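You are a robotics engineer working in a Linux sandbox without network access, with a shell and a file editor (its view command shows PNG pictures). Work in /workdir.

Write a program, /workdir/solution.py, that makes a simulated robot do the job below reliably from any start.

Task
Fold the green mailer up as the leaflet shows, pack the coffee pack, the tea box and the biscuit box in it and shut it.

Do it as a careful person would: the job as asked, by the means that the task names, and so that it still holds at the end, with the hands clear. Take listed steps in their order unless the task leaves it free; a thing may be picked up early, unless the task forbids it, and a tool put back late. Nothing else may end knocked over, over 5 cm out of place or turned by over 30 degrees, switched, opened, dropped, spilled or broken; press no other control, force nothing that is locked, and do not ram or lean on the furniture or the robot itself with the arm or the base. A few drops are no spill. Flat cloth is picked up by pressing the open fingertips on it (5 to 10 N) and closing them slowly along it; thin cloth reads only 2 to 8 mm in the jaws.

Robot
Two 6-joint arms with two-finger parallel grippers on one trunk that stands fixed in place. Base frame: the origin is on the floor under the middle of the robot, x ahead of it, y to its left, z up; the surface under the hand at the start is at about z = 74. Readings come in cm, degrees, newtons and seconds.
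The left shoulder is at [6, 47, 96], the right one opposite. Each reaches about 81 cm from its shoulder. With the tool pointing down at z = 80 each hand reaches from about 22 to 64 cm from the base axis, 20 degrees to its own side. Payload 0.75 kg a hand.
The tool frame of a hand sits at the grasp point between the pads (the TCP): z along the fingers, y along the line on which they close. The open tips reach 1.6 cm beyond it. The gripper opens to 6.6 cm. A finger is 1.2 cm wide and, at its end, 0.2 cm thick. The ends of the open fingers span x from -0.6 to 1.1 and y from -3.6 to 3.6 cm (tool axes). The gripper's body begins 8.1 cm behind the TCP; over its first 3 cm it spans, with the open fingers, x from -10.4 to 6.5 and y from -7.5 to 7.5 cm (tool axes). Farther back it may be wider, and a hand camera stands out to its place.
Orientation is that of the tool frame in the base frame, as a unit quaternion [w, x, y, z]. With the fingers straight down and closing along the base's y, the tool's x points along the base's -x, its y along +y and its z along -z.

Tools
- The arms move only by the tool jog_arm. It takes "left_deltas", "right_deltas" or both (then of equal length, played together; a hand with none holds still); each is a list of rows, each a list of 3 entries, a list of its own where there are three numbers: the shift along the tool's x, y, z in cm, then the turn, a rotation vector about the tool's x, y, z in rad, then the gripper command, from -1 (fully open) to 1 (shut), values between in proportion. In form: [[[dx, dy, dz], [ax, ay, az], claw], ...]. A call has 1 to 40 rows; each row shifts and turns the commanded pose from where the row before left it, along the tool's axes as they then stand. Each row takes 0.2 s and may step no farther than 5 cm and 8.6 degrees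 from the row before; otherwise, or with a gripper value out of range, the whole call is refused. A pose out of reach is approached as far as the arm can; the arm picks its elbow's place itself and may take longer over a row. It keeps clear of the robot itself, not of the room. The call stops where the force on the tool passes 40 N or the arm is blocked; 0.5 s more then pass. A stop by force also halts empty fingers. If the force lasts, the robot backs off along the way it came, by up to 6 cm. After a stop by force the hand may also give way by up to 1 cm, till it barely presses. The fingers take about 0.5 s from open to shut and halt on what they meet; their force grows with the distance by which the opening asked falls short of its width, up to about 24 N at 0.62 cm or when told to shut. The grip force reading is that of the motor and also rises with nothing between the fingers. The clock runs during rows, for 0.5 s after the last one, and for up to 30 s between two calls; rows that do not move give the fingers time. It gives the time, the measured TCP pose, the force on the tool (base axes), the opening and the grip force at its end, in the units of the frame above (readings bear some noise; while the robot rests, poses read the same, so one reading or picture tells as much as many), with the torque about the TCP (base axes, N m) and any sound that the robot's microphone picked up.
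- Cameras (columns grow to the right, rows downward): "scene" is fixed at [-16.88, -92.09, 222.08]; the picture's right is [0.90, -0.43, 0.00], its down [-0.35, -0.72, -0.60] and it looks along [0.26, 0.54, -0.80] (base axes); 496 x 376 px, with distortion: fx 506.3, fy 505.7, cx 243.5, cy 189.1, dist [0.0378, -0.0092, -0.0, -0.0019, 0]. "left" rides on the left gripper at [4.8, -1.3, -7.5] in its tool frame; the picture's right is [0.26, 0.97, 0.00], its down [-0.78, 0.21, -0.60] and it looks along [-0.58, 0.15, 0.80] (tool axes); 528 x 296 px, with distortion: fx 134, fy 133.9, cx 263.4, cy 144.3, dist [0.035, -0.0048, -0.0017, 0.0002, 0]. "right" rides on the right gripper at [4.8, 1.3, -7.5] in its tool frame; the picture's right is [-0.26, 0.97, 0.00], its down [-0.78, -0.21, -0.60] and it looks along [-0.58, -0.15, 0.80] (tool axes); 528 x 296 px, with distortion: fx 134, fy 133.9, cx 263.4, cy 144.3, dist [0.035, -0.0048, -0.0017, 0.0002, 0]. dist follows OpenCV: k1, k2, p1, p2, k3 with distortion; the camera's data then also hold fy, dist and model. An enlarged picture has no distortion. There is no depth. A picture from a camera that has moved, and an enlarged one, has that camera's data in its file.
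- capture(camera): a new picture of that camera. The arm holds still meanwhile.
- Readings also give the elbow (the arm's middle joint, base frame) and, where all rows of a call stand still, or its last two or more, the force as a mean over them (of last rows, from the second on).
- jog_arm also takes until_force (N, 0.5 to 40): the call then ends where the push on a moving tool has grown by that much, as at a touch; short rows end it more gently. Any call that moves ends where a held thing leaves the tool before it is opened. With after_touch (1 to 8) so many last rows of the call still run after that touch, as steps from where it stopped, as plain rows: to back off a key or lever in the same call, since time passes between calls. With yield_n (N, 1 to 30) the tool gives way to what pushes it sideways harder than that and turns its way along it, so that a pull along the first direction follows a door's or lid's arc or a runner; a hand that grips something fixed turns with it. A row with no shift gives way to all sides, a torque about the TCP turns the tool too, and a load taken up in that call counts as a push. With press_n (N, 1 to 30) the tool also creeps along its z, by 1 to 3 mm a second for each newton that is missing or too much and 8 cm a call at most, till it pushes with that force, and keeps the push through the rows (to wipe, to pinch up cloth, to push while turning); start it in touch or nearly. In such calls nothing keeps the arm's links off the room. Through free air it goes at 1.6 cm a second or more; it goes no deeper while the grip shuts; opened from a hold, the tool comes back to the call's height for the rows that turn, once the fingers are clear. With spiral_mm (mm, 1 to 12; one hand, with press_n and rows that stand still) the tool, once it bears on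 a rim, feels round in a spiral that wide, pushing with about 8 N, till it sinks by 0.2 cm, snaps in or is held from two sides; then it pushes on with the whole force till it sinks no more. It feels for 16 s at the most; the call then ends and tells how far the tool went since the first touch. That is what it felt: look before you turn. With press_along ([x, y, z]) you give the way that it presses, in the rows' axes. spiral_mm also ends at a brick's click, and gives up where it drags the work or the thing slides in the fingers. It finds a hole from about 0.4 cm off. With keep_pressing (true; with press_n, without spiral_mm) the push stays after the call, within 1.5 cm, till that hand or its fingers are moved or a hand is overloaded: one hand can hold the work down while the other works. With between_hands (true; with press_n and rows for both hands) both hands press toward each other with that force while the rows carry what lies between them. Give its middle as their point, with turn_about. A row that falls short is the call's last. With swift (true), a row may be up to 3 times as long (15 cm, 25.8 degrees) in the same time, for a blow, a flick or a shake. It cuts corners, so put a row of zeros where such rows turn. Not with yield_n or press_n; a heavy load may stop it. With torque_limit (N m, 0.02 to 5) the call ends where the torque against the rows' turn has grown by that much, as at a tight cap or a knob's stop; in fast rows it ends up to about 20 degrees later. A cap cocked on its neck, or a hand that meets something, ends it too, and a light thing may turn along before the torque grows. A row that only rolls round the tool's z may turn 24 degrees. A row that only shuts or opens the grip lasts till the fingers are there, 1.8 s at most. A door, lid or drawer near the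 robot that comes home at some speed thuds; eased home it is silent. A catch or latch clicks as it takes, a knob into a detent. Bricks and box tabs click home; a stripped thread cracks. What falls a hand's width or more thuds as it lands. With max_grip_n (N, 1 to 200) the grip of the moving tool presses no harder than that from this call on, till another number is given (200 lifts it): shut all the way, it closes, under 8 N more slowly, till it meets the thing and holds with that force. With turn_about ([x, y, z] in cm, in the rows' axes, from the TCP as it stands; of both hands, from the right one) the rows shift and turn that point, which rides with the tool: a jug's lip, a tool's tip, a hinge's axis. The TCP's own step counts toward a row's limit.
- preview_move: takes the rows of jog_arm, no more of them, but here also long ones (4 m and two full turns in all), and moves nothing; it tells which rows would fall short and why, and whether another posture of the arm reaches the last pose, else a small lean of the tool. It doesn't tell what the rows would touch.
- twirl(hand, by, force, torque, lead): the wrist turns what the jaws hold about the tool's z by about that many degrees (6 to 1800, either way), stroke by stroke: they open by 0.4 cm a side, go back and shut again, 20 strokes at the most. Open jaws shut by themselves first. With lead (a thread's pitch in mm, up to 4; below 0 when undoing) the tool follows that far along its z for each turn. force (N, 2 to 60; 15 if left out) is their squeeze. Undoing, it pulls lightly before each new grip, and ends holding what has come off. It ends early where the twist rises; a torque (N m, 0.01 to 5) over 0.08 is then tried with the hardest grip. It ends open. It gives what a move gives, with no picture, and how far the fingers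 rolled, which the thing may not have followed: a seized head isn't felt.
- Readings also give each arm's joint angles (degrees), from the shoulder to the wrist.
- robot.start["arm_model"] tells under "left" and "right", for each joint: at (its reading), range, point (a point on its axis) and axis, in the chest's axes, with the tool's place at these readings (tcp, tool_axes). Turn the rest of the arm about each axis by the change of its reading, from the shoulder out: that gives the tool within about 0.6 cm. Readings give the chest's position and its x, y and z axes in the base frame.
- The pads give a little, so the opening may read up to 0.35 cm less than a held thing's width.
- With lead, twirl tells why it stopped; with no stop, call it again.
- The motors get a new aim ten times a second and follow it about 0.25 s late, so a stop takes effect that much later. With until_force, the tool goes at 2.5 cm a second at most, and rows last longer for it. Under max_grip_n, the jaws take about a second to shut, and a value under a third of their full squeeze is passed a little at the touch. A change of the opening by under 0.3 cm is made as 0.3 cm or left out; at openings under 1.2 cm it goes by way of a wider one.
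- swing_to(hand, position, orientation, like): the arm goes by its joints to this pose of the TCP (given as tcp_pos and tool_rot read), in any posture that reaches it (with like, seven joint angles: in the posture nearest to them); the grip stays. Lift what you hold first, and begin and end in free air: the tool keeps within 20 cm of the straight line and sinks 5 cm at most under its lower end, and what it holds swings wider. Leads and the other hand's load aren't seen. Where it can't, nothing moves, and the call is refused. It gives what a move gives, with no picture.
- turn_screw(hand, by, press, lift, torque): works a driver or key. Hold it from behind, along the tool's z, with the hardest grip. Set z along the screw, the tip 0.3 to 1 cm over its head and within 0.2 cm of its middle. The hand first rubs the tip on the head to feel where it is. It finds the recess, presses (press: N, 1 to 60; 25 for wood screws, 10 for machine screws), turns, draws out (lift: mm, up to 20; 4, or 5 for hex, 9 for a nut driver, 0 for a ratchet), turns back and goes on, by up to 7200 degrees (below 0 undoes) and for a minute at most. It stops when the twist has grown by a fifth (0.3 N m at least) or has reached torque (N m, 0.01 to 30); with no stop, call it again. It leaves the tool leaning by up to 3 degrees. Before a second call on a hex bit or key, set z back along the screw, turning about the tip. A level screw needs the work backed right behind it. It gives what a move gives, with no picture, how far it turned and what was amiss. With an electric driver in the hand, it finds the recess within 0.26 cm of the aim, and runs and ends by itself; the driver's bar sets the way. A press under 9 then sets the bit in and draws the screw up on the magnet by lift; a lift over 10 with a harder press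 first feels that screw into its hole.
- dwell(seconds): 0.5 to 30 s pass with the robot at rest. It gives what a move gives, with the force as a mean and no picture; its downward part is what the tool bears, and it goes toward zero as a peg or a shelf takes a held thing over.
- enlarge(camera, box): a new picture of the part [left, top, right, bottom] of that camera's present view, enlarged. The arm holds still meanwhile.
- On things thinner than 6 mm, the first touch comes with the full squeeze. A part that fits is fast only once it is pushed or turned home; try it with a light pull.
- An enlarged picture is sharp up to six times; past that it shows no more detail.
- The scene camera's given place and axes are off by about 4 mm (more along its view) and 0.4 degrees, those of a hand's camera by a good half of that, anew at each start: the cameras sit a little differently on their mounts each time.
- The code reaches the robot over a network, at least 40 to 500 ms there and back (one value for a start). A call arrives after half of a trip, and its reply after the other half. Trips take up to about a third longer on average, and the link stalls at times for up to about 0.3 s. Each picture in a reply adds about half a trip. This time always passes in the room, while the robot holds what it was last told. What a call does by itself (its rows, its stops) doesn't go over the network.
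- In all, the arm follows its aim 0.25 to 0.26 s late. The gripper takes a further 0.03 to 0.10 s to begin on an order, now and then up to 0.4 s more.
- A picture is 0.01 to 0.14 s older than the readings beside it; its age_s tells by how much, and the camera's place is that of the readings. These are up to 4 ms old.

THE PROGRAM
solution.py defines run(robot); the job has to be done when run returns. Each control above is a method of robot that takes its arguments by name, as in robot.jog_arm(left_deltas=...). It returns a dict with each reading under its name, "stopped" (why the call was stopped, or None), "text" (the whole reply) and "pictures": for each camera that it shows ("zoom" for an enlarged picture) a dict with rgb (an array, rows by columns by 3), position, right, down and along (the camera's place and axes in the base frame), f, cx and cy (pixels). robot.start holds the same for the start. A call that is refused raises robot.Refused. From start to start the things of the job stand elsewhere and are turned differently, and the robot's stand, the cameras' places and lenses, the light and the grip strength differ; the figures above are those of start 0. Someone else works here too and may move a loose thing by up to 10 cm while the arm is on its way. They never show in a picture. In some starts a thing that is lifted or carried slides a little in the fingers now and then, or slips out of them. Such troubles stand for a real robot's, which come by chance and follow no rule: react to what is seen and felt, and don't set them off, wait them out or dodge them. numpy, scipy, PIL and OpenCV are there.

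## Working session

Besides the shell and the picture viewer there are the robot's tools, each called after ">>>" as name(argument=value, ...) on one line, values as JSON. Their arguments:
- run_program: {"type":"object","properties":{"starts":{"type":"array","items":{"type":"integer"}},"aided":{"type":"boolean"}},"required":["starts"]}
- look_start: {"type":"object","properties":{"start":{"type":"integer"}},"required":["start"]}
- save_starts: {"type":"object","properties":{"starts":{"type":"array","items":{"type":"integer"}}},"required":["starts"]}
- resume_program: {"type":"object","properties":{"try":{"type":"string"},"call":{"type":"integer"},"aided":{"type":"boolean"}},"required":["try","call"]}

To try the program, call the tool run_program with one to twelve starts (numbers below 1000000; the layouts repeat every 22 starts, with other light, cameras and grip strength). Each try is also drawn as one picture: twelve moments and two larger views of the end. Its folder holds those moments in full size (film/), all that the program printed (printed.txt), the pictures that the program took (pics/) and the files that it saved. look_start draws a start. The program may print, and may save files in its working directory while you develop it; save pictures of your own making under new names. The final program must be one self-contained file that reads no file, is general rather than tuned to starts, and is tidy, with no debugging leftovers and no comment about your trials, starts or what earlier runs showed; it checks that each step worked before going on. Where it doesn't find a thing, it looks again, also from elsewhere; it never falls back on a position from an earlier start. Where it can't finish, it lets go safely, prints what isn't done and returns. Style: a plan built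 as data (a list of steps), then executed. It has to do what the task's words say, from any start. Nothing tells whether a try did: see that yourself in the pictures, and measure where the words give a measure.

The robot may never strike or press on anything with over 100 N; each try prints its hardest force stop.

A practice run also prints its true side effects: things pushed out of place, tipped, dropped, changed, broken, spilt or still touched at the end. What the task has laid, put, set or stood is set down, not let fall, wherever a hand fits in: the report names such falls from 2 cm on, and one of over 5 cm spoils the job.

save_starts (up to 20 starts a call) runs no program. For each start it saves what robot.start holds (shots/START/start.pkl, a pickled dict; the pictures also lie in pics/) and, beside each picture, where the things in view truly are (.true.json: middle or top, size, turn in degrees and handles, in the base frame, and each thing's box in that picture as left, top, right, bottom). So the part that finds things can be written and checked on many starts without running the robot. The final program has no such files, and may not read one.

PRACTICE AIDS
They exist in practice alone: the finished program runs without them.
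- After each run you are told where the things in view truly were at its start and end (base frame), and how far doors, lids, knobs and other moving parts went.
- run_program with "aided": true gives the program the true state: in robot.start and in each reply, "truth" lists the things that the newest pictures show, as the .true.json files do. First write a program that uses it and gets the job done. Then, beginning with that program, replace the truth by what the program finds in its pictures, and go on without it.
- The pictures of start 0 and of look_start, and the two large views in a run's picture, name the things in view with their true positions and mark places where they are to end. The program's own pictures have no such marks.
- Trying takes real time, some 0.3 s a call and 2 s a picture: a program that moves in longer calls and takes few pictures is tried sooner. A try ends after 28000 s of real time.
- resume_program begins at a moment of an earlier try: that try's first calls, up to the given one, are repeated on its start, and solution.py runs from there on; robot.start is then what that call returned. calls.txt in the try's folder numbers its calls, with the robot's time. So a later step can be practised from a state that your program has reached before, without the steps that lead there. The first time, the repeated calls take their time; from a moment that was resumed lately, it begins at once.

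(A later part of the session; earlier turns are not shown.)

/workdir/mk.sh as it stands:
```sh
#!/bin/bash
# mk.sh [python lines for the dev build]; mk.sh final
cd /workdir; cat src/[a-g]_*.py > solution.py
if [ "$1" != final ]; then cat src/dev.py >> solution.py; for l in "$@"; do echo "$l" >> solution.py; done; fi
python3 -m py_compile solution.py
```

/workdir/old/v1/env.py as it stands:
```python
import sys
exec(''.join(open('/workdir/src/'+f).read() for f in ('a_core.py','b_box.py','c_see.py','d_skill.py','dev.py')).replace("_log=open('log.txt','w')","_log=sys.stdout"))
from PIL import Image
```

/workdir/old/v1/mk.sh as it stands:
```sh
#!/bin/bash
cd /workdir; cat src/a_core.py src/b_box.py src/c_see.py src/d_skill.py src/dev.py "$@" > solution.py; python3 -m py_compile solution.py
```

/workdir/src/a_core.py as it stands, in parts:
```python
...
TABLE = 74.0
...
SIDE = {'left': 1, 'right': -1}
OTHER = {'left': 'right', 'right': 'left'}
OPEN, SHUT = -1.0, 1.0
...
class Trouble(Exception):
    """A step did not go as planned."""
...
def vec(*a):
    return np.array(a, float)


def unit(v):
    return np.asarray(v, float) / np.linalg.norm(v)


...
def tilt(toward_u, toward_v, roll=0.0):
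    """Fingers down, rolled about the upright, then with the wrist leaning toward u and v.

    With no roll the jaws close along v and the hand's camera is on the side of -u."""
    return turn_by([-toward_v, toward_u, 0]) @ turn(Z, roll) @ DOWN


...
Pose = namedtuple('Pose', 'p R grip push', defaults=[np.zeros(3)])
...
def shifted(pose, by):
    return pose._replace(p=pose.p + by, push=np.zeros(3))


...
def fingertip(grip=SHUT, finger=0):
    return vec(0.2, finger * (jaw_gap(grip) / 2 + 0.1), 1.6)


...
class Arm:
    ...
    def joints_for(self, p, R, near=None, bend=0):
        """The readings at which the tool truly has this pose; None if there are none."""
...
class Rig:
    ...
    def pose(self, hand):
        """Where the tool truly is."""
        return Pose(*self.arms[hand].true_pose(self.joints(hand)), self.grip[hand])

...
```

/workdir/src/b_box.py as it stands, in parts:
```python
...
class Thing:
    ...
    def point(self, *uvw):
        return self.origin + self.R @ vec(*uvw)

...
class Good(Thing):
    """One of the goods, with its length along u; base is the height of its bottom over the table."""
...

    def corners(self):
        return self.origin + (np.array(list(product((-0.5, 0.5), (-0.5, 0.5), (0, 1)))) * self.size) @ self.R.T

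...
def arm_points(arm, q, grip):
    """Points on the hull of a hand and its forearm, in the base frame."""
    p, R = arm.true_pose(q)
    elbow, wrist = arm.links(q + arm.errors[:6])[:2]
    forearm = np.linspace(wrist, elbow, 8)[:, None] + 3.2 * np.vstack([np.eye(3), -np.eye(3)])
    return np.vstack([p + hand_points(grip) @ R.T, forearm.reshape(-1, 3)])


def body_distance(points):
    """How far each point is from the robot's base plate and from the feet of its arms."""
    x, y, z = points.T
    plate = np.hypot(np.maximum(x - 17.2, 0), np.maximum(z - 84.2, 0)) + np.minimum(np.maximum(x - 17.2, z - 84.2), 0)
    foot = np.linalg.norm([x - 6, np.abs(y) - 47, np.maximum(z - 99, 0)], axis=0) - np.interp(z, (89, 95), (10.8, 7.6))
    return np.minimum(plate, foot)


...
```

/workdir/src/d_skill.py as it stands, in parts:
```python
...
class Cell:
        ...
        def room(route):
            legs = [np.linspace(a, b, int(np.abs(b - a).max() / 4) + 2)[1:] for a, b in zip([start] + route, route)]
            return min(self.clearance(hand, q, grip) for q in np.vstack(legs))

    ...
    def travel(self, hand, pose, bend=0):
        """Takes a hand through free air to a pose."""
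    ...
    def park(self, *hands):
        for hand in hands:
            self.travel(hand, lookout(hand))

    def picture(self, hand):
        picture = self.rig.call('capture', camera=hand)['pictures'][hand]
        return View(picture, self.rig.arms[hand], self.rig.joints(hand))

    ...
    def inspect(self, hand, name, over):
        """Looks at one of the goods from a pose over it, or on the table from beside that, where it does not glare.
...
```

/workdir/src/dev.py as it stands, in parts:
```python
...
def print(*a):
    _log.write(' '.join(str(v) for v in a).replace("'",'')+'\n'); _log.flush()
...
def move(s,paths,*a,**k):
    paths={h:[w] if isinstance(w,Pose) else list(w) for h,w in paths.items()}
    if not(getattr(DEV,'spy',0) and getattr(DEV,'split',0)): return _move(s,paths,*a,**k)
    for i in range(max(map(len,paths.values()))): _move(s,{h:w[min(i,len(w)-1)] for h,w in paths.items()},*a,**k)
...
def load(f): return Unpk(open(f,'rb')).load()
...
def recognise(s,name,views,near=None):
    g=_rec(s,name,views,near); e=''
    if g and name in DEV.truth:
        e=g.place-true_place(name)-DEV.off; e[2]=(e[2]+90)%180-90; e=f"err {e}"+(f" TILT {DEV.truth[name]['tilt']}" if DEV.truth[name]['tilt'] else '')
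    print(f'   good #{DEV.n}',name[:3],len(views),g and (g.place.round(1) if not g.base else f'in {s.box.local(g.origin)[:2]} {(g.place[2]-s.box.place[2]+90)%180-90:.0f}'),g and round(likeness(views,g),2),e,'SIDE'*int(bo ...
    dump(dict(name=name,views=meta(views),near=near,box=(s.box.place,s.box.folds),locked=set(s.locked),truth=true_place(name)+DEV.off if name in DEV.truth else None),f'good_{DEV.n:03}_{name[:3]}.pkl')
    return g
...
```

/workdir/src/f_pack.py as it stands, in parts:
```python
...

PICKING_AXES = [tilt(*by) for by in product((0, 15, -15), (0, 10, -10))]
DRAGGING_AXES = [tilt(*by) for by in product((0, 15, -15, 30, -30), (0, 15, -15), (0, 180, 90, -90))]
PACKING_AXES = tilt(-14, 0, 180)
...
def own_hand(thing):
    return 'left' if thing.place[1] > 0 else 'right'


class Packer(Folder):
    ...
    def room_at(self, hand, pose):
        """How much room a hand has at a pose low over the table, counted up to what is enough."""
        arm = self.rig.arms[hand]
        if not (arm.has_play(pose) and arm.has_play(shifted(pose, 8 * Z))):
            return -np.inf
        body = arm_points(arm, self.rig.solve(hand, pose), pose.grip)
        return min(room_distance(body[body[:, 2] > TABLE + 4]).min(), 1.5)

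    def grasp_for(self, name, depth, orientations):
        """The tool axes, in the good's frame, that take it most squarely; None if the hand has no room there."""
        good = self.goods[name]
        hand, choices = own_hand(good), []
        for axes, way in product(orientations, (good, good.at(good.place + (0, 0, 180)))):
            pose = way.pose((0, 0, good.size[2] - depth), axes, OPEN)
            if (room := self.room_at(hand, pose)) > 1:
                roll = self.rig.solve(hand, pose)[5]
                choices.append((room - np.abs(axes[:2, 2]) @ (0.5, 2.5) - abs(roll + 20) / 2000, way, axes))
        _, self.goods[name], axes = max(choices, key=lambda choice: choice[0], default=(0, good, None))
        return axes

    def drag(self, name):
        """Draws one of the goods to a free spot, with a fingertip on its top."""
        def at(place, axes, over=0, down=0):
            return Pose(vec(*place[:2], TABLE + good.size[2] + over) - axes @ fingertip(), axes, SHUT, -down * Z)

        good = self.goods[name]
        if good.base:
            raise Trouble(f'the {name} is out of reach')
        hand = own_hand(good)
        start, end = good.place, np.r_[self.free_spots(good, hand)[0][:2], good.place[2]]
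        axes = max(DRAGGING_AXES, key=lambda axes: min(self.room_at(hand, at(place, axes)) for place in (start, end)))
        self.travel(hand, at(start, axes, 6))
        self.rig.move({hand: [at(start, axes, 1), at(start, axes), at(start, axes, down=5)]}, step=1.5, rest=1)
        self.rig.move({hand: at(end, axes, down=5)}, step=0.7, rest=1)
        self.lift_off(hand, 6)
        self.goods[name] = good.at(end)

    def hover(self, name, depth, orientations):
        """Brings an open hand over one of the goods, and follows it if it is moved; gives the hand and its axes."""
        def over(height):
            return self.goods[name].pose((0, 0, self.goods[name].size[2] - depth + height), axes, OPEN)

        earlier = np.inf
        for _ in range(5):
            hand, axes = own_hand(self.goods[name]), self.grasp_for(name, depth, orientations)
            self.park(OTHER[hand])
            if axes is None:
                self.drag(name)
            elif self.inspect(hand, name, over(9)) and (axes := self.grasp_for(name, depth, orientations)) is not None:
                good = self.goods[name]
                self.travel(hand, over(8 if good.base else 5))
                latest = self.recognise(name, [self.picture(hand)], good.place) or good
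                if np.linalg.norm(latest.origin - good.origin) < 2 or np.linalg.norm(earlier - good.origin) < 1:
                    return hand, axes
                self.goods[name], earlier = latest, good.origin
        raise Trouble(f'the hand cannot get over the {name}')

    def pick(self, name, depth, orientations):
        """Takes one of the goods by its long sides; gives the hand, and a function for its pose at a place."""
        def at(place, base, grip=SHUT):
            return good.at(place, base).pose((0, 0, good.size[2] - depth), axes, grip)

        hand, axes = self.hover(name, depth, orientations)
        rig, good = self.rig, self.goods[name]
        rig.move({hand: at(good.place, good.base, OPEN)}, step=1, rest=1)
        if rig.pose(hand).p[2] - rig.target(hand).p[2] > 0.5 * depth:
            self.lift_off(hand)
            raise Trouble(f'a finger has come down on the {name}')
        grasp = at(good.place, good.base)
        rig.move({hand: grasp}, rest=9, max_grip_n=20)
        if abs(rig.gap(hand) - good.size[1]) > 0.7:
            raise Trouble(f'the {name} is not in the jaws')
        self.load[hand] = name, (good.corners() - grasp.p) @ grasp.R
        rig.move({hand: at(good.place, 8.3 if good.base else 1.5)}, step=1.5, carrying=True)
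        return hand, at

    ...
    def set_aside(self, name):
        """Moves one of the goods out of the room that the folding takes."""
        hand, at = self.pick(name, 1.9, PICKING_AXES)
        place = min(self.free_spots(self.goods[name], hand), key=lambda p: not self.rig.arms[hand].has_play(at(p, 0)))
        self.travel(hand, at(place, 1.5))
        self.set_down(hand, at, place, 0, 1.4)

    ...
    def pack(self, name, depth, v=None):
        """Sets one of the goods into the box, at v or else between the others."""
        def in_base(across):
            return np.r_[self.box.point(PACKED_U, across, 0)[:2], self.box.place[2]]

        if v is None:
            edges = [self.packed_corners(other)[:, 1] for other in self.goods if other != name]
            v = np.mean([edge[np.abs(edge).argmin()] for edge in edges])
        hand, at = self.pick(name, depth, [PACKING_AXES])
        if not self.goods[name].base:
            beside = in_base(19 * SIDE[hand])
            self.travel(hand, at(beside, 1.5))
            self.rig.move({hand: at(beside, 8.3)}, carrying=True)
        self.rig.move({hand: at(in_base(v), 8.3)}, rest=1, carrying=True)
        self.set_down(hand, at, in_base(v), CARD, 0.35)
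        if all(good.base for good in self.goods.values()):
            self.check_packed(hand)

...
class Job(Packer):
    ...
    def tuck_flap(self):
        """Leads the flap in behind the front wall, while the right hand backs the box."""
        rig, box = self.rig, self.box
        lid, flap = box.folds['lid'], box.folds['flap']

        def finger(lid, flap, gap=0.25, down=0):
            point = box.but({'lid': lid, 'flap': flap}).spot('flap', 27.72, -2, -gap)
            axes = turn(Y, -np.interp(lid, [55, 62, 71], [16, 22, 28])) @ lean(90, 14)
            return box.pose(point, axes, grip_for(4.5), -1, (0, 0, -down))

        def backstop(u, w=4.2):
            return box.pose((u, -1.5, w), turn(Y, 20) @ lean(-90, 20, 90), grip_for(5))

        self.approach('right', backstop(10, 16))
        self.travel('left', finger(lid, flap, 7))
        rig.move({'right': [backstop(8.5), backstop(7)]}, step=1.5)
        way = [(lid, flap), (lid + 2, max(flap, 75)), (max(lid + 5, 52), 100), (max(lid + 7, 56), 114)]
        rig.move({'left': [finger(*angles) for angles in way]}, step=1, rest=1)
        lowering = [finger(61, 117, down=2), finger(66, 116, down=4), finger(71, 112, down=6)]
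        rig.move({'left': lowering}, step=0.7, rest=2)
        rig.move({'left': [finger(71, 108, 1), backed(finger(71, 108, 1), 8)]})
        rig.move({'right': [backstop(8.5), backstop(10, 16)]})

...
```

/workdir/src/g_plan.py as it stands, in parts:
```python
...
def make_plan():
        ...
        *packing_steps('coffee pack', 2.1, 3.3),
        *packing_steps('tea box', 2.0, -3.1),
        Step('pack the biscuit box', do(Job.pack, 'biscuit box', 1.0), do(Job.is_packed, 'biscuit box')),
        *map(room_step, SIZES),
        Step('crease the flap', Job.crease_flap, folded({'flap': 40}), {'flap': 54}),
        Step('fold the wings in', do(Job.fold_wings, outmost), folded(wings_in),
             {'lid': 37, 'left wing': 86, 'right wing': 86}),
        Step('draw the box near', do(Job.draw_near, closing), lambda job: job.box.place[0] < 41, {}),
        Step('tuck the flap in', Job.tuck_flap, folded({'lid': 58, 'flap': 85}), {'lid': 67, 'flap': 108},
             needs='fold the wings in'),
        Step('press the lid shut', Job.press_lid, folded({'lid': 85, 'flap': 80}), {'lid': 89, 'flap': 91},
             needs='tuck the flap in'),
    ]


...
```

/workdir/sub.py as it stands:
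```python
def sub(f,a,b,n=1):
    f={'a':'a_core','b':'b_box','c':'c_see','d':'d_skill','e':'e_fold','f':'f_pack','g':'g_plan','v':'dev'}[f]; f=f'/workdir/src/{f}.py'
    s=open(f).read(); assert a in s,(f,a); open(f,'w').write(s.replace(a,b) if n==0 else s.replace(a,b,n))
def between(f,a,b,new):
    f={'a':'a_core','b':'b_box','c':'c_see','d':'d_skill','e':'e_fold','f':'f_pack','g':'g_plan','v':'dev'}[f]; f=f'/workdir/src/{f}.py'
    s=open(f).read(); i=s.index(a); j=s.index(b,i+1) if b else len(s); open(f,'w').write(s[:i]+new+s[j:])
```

>>> resume_program(try="083_start30", call=636, aided=true)

```text
start 30: the program ran to its end; ended at 1538 s after 28 calls; force stops 0; side effects: none; picture: runs/092_start30/film.png
truly, at the start (base frame, cm): green mailer middle [30.4, 6.4, 74.1], turned -71.0 degrees; coffee pack middle [23.3, 40.5, 75.6], turned 10.0 degrees; green mailer inside top [30.8, 6.6, 74.3], turned -71.0 degrees; tea box middle [40.0, 36.5, 75.5], turned -162.0 degrees; biscuit box middle [50.7, -34.4, 75.3], turned 173.0 degrees; green mailer left back ear middle [34.9, 21.5, 74.1], turned to 0.0 degrees (shut 90.0, open 0.0); green mailer left lid wing middle [44.2, 23.4, 74.1], turned to 0.0 degrees (shut 90.0, open 0.0); green mailer right outer wall middle [34.9, -6.3, 74.1], turned to 0.0 degrees (shut 90.0, open 0.0); green mailer left wall top middle [24.8, 22.5, 74.1], turned to 0.0 degrees (shut 90.0, open 0.0); green mailer left inner wall middle [23.7, 25.7, 74.1], turned to 0.0 degrees (shut 90.0, open 0.0); green mailer right wall top middle [36.0, -9.6, 74.1], turned to 0.0 degrees (shut 90.0, open 0.0); green mailer left outer wall middle [26.0, 19.2, 74.1], turned to 0.0 degrees (shut 90.0, open 0.0); green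 mailer right back ear middle [43.3, -2.6, 74.1], turned to 0.0 degrees (shut 90.0, open 0.0); green mailer right inner wall middle [37.1, -12.8, 74.1], turned to 0.0 degrees (shut 90.0, open 0.0); green mailer right front ear middle [26.0, -8.6, 74.1], turned to -0.0 degrees (shut 90.0, open 0.0); green mailer back wall middle [39.2, 9.5, 74.1], turned to -0.0 degrees (shut 90.0, open 0.0)
truly, at the end (base frame, cm): green mailer middle [37.3, -2.8, 74.1], turned -95.0 degrees; tea box middle [37.6, -8.7, 75.8], turned 86.0 degrees; green mailer left wall top middle [38.2, 7.2, 80.4], turned to 94.8 degrees (shut 90.0, open 0.0); green mailer right wall top middle [36.5, -12.8, 80.4], turned to 93.9 degrees (shut 90.0, open 0.0); green mailer left lid wing middle [37.7, 6.5, 79.9], turned to 88.6 degrees (shut 90.0, open 0.0); green mailer left outer wall middle [38.2, 7.5, 77.3], turned to 89.6 degrees (shut 90.0, open 0.0); green mailer right lid wing middle [36.1, -12.0, 79.9], turned to 88.6 degrees (shut 90.0, open 0.0); green mailer left inner wall middle [38.2, 6.8, 77.3], turned to 84.6 degrees (shut 90.0, open 0.0); green mailer right outer wall middle [36.5, -13.1, 77.3], turned to 89.6 degrees (shut 90.0, open 0.0); green mailer right inner wall middle [36.5, -12.4, 77.3], turned to 85.4 degrees (shut 90.0, open 0.0); green mailer lid middle [37.7, -2.8, 82.2], turned to 72.6 degrees (shut 90.0, open 0.0); green mailer tuck flap middle [31.7, -2.3, 81.1], turned to 101.9 degrees (shut 90.0, open 0.0); green mailer back wall middle [43.4, -3.3, 77.3], turned to 90.8 degrees (shut 90.0, open 0.0); green mailer front wall middle [31.2, -2.3, 77.3], turned to 89.9 degrees (shut 90.0, open 0.0); leaflet middle [73.5, 0.8, 87.3], turned -90.0 degrees
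truly, parts that move: green mailer left back ear turns from 90 (shut) to 0 (open) degrees: 0 at the start, 0 to 0 on the way, 0 at the end; green mailer left lid wing turns from 90 (shut) to 0 (open) degrees: 0 at the start, 0 to 88.6 on the way, 88.6 at the end; green mailer right outer wall turns from 90 (shut) to 0 (open) degrees: 0 at the start, 0 to 89.6 on the way, 89.6 at the end; green mailer left wall top turns from 90 (shut) to 0 (open) degrees: 0 at the start, 0 to 94.8 on the way, 94.8 at the end; green mailer left inner wall turns from 90 (shut) to 0 (open) degrees: 0 at the start, 0 to 84.6 on the way, 84.6 at the end; green mailer right wall top turns from 90 (shut) to 0 (open) degrees: 0 at the start, 0 to 93.9 on the way, 93.9 at the end; green mailer left outer wall turns from 90 (shut) to 0 (open) degrees: 0 at the start, 0 to 89.6 on the way, 89.6 at the end; green mailer right back ear turns from 90 (shut) to 0 (open) degrees: 0 at the start, 0 to 0 on the way, 0 at the end
```

>>> resume_program(try="084_start40", call=83, aided=true)

```text
start 40: the program ran to its end; ended at 299 s after 69 calls; force stops 0; side effects: none; picture: runs/093_start40/film.png
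truly, at the start (base frame, cm): green mailer middle [33.8, -3.8, 74.1], turned -118.0 degrees; coffee pack middle [21.8, 31.3, 75.6], turned -8.0 degrees; green mailer inside top [34.1, -4.0, 74.3], turned -118.0 degrees; tea box middle [41.9, 29.5, 75.5], turned 116.0 degrees; biscuit box middle [41.2, -31.8, 75.3], turned 48.0 degrees; green mailer right outer wall middle [27.4, -15.7, 74.1], turned to 0.0 degrees (shut 90.0, open 0.0); green mailer back wall middle [42.0, -8.3, 74.1], turned to -0.0 degrees (shut 90.0, open 0.0); green mailer right back ear middle [35.8, -19.4, 74.1], turned to 0.0 degrees (shut 90.0, open 0.0); green mailer right wall top middle [25.7, -18.8, 74.1], turned to 0.0 degrees (shut 90.0, open 0.0); green mailer left inner wall middle [43.5, 14.1, 74.1], turned to 0.0 degrees (shut 90.0, open 0.0); green mailer left front ear middle [31.8, 11.7, 74.1], turned to -0.0 degrees (shut 90.0, open 0.0); green mailer front wall middle [25.6, 0.6, 74.1], turned to 0.0 degrees (shut 90.0, open 0.0); green mailer left wall top middle [41.9, 11.1, 74.1], turned to 0.0 degrees (shut 90.0, open 0.0); green mailer right front ear middle [19.7, -10.7, 74.1], turned to -0.0 degrees (shut 90.0, open 0.0); green mailer right inner wall middle [24.1, -21.8, 74.1], turned to 0.0 degrees (shut 90.0, open 0.0); green mailer left outer wall middle [40.2, 8.0, 74.1], turned to 0.0 degrees (shut 90.0, open 0.0)
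truly, at the end (base frame, cm): green mailer middle [33.8, -3.8, 74.1], turned -118.0 degrees; coffee pack middle [24.1, 35.3, 75.6], turned -9.0 degrees; green mailer inside top [34.1, -4.0, 74.3], turned -118.0 degrees; tea box middle [41.9, 38.8, 75.5], turned 90.0 degrees; biscuit box middle [41.3, -39.3, 75.3], turned 90.0 degrees; green mailer left inner wall middle [43.5, 14.1, 74.1], turned to 0.0 degrees (shut 90.0, open 0.0); green mailer right inner wall middle [24.1, -21.8, 74.1], turned to 0.0 degrees (shut 90.0, open 0.0); green mailer left wall top middle [41.9, 11.1, 74.1], turned to 0.0 degrees (shut 90.0, open 0.0); green mailer right wall top middle [25.7, -18.8, 74.1], turned to 0.0 degrees (shut 90.0, open 0.0); green mailer left back ear middle [47.9, 3.0, 74.1], turned to 0.0 degrees (shut 90.0, open 0.0); green mailer right back ear middle [35.8, -19.4, 74.1], turned to 0.0 degrees (shut 90.0, open 0.0); green mailer left outer wall middle [40.2, 8.0, 74.1], turned to 0.0 degrees (shut 90.0, open 0.0); green mailer right outer wall middle [27.4, -15.7, 74.1], turned to 0.0 degrees (shut 90.0, open 0.0); leaflet middle [74.2, 2.4, 87.3], turned -90.0 degrees; green mailer right lid wing middle [44.6, -22.8, 74.1], turned to 0.0 degrees (shut 90.0, open 0.0); green mailer left lid wing middle [55.6, -2.5, 74.1], turned to 0.0 degrees (shut 90.0, open 0.0)
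truly, parts that move: green mailer right outer wall turns from 90 (shut) to 0 (open) degrees: 0 at the start, 0 to 0 on the way, 0 at the end; green mailer back wall turns from 90 (shut) to 0 (open) degrees: -0 at the start, -0 to -0 on the way, -0 at the end; green mailer right back ear turns from 90 (shut) to 0 (open) degrees: 0 at the start, 0 to 0 on the way, 0 at the end; green mailer right wall top turns from 90 (shut) to 0 (open) degrees: 0 at the start, 0 to 0 on the way, 0 at the end; green mailer left inner wall turns from 90 (shut) to 0 (open) degrees: 0 at the start, 0 to 0 on the way, 0 at the end; green mailer left front ear turns from 90 (shut) to 0 (open) degrees: -0 at the start, -0 to -0 on the way, -0 at the end; green mailer front wall turns from 90 (shut) to 0 (open) degrees: 0 at the start, 0 to 0 on the way, 0 at the end; green mailer left wall top turns from 90 (shut) to 0 (open) degrees: 0 at the start, 0 to 0 on the way, 0 at the end
```

```bash
cd /workdir && cut -c1-150 runs/092_start30/log.txt | sed -n '5,12p'; sed 's/M \[[^]]*\]//' runs/093_start40/log.txt | cut -c1-130 | sed -n '3,24p'
```

```text
    #642 jog r [ 7.2 -1.6  3.9] d[ 0.2 -0.1 -0.3] F[11.  9. -3.] g4.96 |  M [-0.   0.1 -0.7] 
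    #644 jog l [-2.8 -2.1 10.6] d[-0.4 -0.1 -0. ] F[-2. -1.  7.] g4.52 | LW=88 RW=88 LID=56 FLAP=110 M [-0.   0.   0.3] 
    #646 jog l [-3.7 -2.1  7.3] d[-0.5 -0.1 -0.8] F[-1. -4.  6.] g4.6 | LID=75 FLAP=108 M [-0.   0.   0.3] 
   STOP 648 stopped in row 4 (left hand): the held thing left the tool; the commanded pose i
    #648 jog l [-5.7 -0.8 11.5] d[ 2.1 -0.7 -3.5] F[-1.  4. -0.] g4.4 | LID=73 FLAP=102 M [-0.   0.3 -0.7] 
    #650 jog l [-7.8 -0.1 15.1] d[0.  0.  0.1] F[ 3. -8. -1.] g4.4 r [ 7.  -1.6  4.3] d[ 0.  -0.1  0.1] F[ 3.  2. -1.] g4.96 |  M [-0.1  0.3 -0.7] 
    #652 jog r [ 9.9 -1.4 16. ] d[-0.   0.1 -0. ] F[-12.  -9.  -1.] g4.96 |  M [-0.1  0.3 -0.7] 
   look #664 [37.2 -2.8 -4.8]  err [-0.06 -0.07 -0.03] [0.98, 0.96, 0.98, 0.96, 0.97]  LID=73 FLAP=100/102 LW=82/89
    #84 jog r [  9.7 -38.2  32.4] d[-0.1 -0.1 -0. ] F[3. 1. 1.] g0.0 |    [21.8 31.3 82. ]
    #86 jog l [-27.8  25.3   9.2] d[-0.1 -0.1 -0. ] F[1. 1. 4.] g0.0 |    [21.8 31.3 82. ]
    #88 jog l [-27.8  25.3   3.1] d[-0.2 -0.1 -0.1] F[ 0. -0. 19.] g0.0 |    [21.8 31.3 82. ]
    #90 jog l [-28.1  43.7   2.9] d[-0.2 -0.1 -0.3] F[-4. -3.  1.] g0.0 |    [22.3 32.1 82. ]
    #92 jog l [-27.9  43.9   9. ] d[-0.   0.1 -0.2] F[ 0.  0. -5.] g0.0 |    [22.3 32.1 82. ]
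    #94 jog l [-19.5  47.4  10.2] d[ 0.1 -0.  -0.1] F[-6. -2.  0.] g6.57 |    [22.3 32.1 82. ]
   good #96 cof 1 None None  
    #97 jog l [-29.7  35.9  32.6] d[-0.1 -0.1  0.2] F[ 1.  0. -3.] g0.0 |    [22.3 32.1 82. ]
   good #101 cof 3 None None  
    #102 jog l [-10.1  39.7  28.4] d[-0.  0.  0.] F[-7. -1. -2.] g0.0 |    [22.3 32.1 82. ]
    #104 jog r [ 23.7 -23.8  28.4] d[-0.1  0.1  0. ] F[-5. -5. -3.] g0.0 |    [22.3 32.1 82. ]
   good #108 cof 3 [22.  32.7 90. ] 0.87 err [-0.54  0.52  7.97] 
    #109 jog r [  9.5 -38.1  32.4] d[-0.3  0.   0. ] F[4. 4. 3.] g0.0 |    [22.3 32.1 82. ]
    #111 jog l [-27.8  26.4   9.3] d[-0.1 -0.1  0.1] F[ 5. -1. -2.] g0.0 |    [22.3 32.1 82. ]
    #113 jog l [-28.   26.5   3.1] d[-0.2 -0.  -0.1] F[ 2. -1. 11.] g0.0 |    [22.3 32.1 82. ]
    #115 jog l [-27.9  43.7   3. ] d[-0.1 -0.  -0.2] F[-4. -3.  2.] g0.0 |    [22.9 33.2 82. ]
    #117 jog l [-27.7  43.9   9.2] d[ 0.1  0.1 -0. ] F[ 1. -0. -6.] g0.0 |    [22.9 33.2 82. ]
    #119 jog l [-19.8  48.   10.3] d[ 0.1 -0.  -0. ] F[-5. -2. -1.] g6.6 |    [22.9 33.2 82. ]
   good #121 cof 1 None None  
    #122 jog l [-29.8  35.9  32.6] d[-0.2 -0.1  0.2] F[-0.  1. -4.] g0.0 |    [22.9 33.2 82. ]
   good #126 cof 3 None None  
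    #127 jog l [-9.9 39.7 28.4] d[0.1 0.1 0. ] F[-6. -1. -2.] g0.0 |    [22.9 33.2 82. ]
```

```bash
cd /workdir && python3 - <<'E'
from sub import *
sub('f',"[finger(61, 117, down=2), finger(66, 116, down=4), finger(71, 112, down=6)]","[finger(61, 117, down=1.5), finger(66, 116, down=3), finger(71, 112, down=4.5)]")
sub('g',"{'lid': 67, 'flap': 108}","{'lid': 70, 'flap': 104}")
E
cat > /tmp/q.py <<'E'
import sys,glob
exec(open('env.py').read())
job=load('runs/084_start40/state_083.pkl')[0]
arm=job.rig.arms['left']; arm.errors=np.zeros(17)
def why(pose):
    o=''
    for P in (pose,shifted(pose,8*Z)):
        q=arm.joints_for(P.p,P.R)
        if q is None: return 'N'
        m=np.minimum(q-arm.LOW,arm.HIGH-q)
        if m.min()<=8: return str(m.argmin())
        if body_distance(arm_points(arm,q,P.grip)).min()<=1: return 'b'
    return '.'
sets={'now':[(t,0) for t in product((0,15,-15),(0,10,-10))],
 'tilt30':[(t,0) for t in product((0,15,-15,30,-30),(0,10,-10))],
 'tilt30x20':[(t,0) for t in product((0,15,-15,30,-30),(0,10,-10,20,-20))],
 'off':[(t,o) for t in product((0,15,-15,30,-30),(0,10,-10,20,-20)) for o in (0,2,-2)]}
for x in (18,20,22,24):
  o=f'x={x} '
  for k,S in sets.items():
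    for y in (28,34,40,46):
      s=''
      for yaw in range(0,180,30):
        ws=[why(Good('coffee pack',(x,y,yaw+f)).pose((off,0,1.3),tilt(*t),OPEN)) for f in (0,180) for t,off in S]
        s+='.' if '.' in ws else max(set(ws),key=ws.count)
      o+=s+' '
    o+='| '
  sys.stdout.write(o+'\n')
E
python3 /tmp/q.py; grep -h "coffee pack middle\|tea box middle" /dev/null; python3 - <<'E'
import glob,json
seen={}
for f in glob.glob('/workdir/shots/*/pics/000_scene.true.json')+glob.glob('/workdir/shots/*/*scene.true.json'):
    T=json.load(open(f)); T=T if isinstance(T,list) else T.get('things',T)
    for t in T:
        if t['name'] in('coffee pack','tea box','biscuit box') and (t['centre'][0]<27 or t['centre'][0]>54): seen[f.split('/')[3],t['name'][:3]]=[round(v) for v in t['centre'][:2]]+[round(t['yaw'])]
print(seen)
E
```

```text
x=18 bbbbbb bbbbbb bbbbbN Nbb2b2 | bbbbbb bbbbbb bbbbbN NbbbbN | bbbbbb bbbbbb bbbbbb Nbbbbb | ..bbb. ..bbb. ..bbb. ..bbb. | 
x=20 .bbbbb .bbbbb bbbbbb bbbbbb | ..bbb. ..bbb. ..bbb. ..bbb. | ..bbb. ..bbb. ..bbb. ..bbb. | ...b.. ...b.. ...b.. ...b.. | 
x=22 ..bbb. ..bbb. ..bbb. ..bbb. | ...b.. ...b.. ...b.. ...b.. | ...... ...... ...... ...... | ...... ...... ...... ...... | 
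x=24 ...... ...... ...... ...... | ...... ...... ...... ...... | ...... ...... ...... ...... | ...... ...... ...... ...... | 
{('8', 'cof'): [23, 40, 10], ('17', 'bis'): [25, -39, 66], ('2', 'cof'): [23, 33, 137], ('13', 'cof'): [23, 34, -172], ('13', 'tea'): [56, 26, -170], ('6', 'cof'): [25, 38, 31], ('6', 'bis'): [26, -30, 51], ('0', 'cof'): [25, 30, 113], ('18', 'cof'): [22, 31, -8], ('12', 'tea'): [24, 33, -99], ('16', 'cof'): [54, 33, -35], ('4', 'tea'): [55, 29, -99], ('4', 'bis'): [22, -35, 107]}
```

```bash
cd /workdir && cat > /tmp/e.py <<'E'
from sub import *
sub('f',"product((0, 15, -15), (0, 10, -10))]","product((0, 15, -15, 30, -30), (0, 10, -10, 15, -15, 20, -20))]")
sub('b','''    def corners(self):''','''    def grasp(self, axes, depth, grip=OPEN):
        """The pose with the fingertips so far below its top, or as far as the lower one has room."""
        return self.pose((0, 0, max(self.size[2] - depth, 0.1 + 3.4 * abs(axes[2, 1]))), axes, grip)

    def corners(self):''')
sub('f',"pose = way.pose((0, 0, good.size[2] - depth), axes, OPEN)","pose = way.grasp(axes, depth)")
between('f',"    def drag(self, name):","    def pick(",'''    def drag(self, name):
        """Strokes one of the goods toward the middle of its side of the table, which it follows a little."""
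        def at(axes, along, over=0, down=0):
            tip = good.point(0, 0, good.size[2] + over) + along * way
            return Pose(tip - axes @ fingertip(), axes, SHUT, -down * Z)

        good = self.goods[name]
        hand = own_hand(good)
        way = unit(vec(42, 36 * SIDE[hand], TABLE) - good.origin)
        axes = max(DRAGGING_AXES, key=lambda axes: min(self.room_at(hand, at(axes, along)) for along in (-1, 3)))
        self.park(OTHER[hand])
        self.travel(hand, at(axes, -1, 6))
        self.rig.move({hand: [at(axes, -1, 1), at(axes, -1), at(axes, -1, down=4)]}, step=1.5, rest=1)
        self.rig.move({hand: [at(axes, 3, down=4), at(axes, 3, 2)]}, step=0.5)
        self.inspect(hand, name, at(axes, 3, 8)._replace(grip=OPEN))

    def hover(self, name, depth, orientations):
        """Brings an open hand over one of the goods, and follows it if it is moved; gives the hand and its axes."""
        def over(height):
            axes = self.grasp_for(name, depth, orientations)
            if axes is None:
                raise Trouble(f'the hand has no room at the {name}')
            return shifted(self.goods[name].grasp(axes, depth), height * Z)

        earlier = np.inf
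        for _ in range(5):
            hand = own_hand(self.goods[name])
            self.park(OTHER[hand])
            if self.inspect(hand, name, over(9)) and hand == own_hand(self.goods[name]):
                pose, good = over(8 if self.goods[name].base else 5), self.goods[name]
                self.travel(hand, pose)
                latest = self.recognise(name, [self.picture(hand)], good.place) or good
                if np.linalg.norm(latest.origin - good.origin) < 2 or np.linalg.norm(earlier - good.origin) < 1:
                    return hand, good.R.T @ pose.R
                self.goods[name], earlier = latest, good.origin
        raise Trouble(f'the hand cannot get over the {name}')

''')
sub('f',"return good.at(place, base).pose((0, 0, good.size[2] - depth), axes, grip)","return good.at(place, base).grasp(axes, depth, grip)")
sub('f','''        hand, at = self.pick(name, 1.9, PICKING_AXES)
''','''        if self.grasp_for(name, 1.9, PICKING_AXES) is None and not self.goods[name].base:
            self.drag(name)
        hand, at = self.pick(name, 1.9, PICKING_AXES)
''')
sub('f','''        hand, at = self.pick(name, depth, [PACKING_AXES])
''','''        if self.grasp_for(name, depth, [PACKING_AXES]) is None:
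            self.set_aside(name)
        hand, at = self.pick(name, depth, [PACKING_AXES])
''')
E
python3 /tmp/e.py; ./mk.sh; cat > /tmp/q.py <<'E'
import sys,glob,time
exec(open('env.py').read())
job=load('runs/084_start40/state_083.pkl')[0]
for x in (20,21,21.5,22,22.5,23,24,56,58,59):
  o=f'x={x} '
  for y in (31,42,52):
    for yaw in (0,45,70,82,97):
        job.goods['coffee pack']=Good('coffee pack',(x,y,yaw)); t=time.time()
        A=job.grasp_for('coffee pack',1.9,PICKING_AXES)
        o+=' ---- ' if A is None else f'{np.degrees(np.arcsin(abs(A[0,2]))):3.0f},{np.degrees(np.arcsin(abs(A[1,2]))):<2.0f}'
    o+=' |'
  sys.stdout.write(o+f'{time.time()-t:.2f}\n')
E
python3 /tmp/q.py
```

```text
x=20  15,0  ----  ----  ----  ----  | 30,0  ----  ----  ----  ----  | 30,10 ----  ----  ----  ----  |0.06
x=21  15,0  30,10 ----  ----  ----  | 30,0  30,10 ----  ----  ----  | 30,10 ----  ----  ----  ----  |0.06
x=21.5  15,0  30,10 29,19 ----  ----  | 30,0  30,10 29,19 ----  ----  | 30,10 ----  ----  ----  ----  |0.08
x=22  15,0  30,0  29,19 29,19 29,19 | 15,0  30,0  29,19 29,19 29,19 | 30,10 ----  ----  ----  29,19 |0.07
x=22.5  15,0  30,0  30,14 15,20 15,20 | 15,0  30,0  30,14 15,20 15,20 | 15,10 15,20 ----   0,20 15,20 |0.10
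x=23  15,0  30,0  30,10 15,15 15,15 | 15,0  30,0  30,10 15,15 15,15 | 15,10 15,20  0,20  0,20 15,15 |0.14
x=24  15,0  15,0   0,10  0,10  0,10 | 15,0  15,0   0,10  0,10  0,10 | 15,10 15,15  0,10  0,10 15,10 |0.15
x=56   0,0   0,0   0,0   0,0   0,0  |  0,0   0,0   0,0   0,0   0,0  |  0,10  0,0  15,0   0,0   0,0  |0.25
x=58  15,0   0,0   0,0   0,0   0,0  | 15,0   0,0   0,0   0,0   0,0  | 15,10  0,0  15,0   0,0   0,0  |0.18
x=59  15,0   0,0   0,0   0,0   0,10 | 15,0   0,0   0,0   0,0   0,0  | 15,10  0,0   0,0   0,0   0,10 |0.23
```

```bash
cd /workdir && ./mk.sh "TRIES=4"; python3 dry.py 5 2>&1 | grep -i 'aside\|pack the\|tuck\|error\|Trace' | cut -c1-120; rm -rf old/src_094; cp -r src old/src_094
```

```text
set the tea box aside            12 clamp 0.0 jump 6.0 q5 42.8 lim 26.0 room 3.1 other 59.7 body 13.1
set the biscuit box aside        12 clamp 0.0 jump 7.8 q5 22.5 lim 26.0 room 3.2 other 66.3 body 3.3
set the coffee pack aside        11 clamp 0.0 jump 6.5 q5 27.5 lim 26.0 room 3.3 other 61.2 body 8.2
pack the coffee pack             14 clamp 0.0 jump 7.5 q5 36.4 lim 21.1 room 3.1 other 37.3 body 8.2
pack the tea box                 14 clamp 0.0 jump 12.1 q5 36.3 lim 9.4 room 3.2 other 31.1 body 8.2
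pack the biscuit box             15 clamp 0.0 jump 10.6 q5 39.1 lim 12.7 room 3.1 other 32.0 body 8.3
tuck the flap in                 11 clamp 0.0 jump 10.5 q5 37.4 lim 10.4 room 3.4 other 4.1 body 5.3
```

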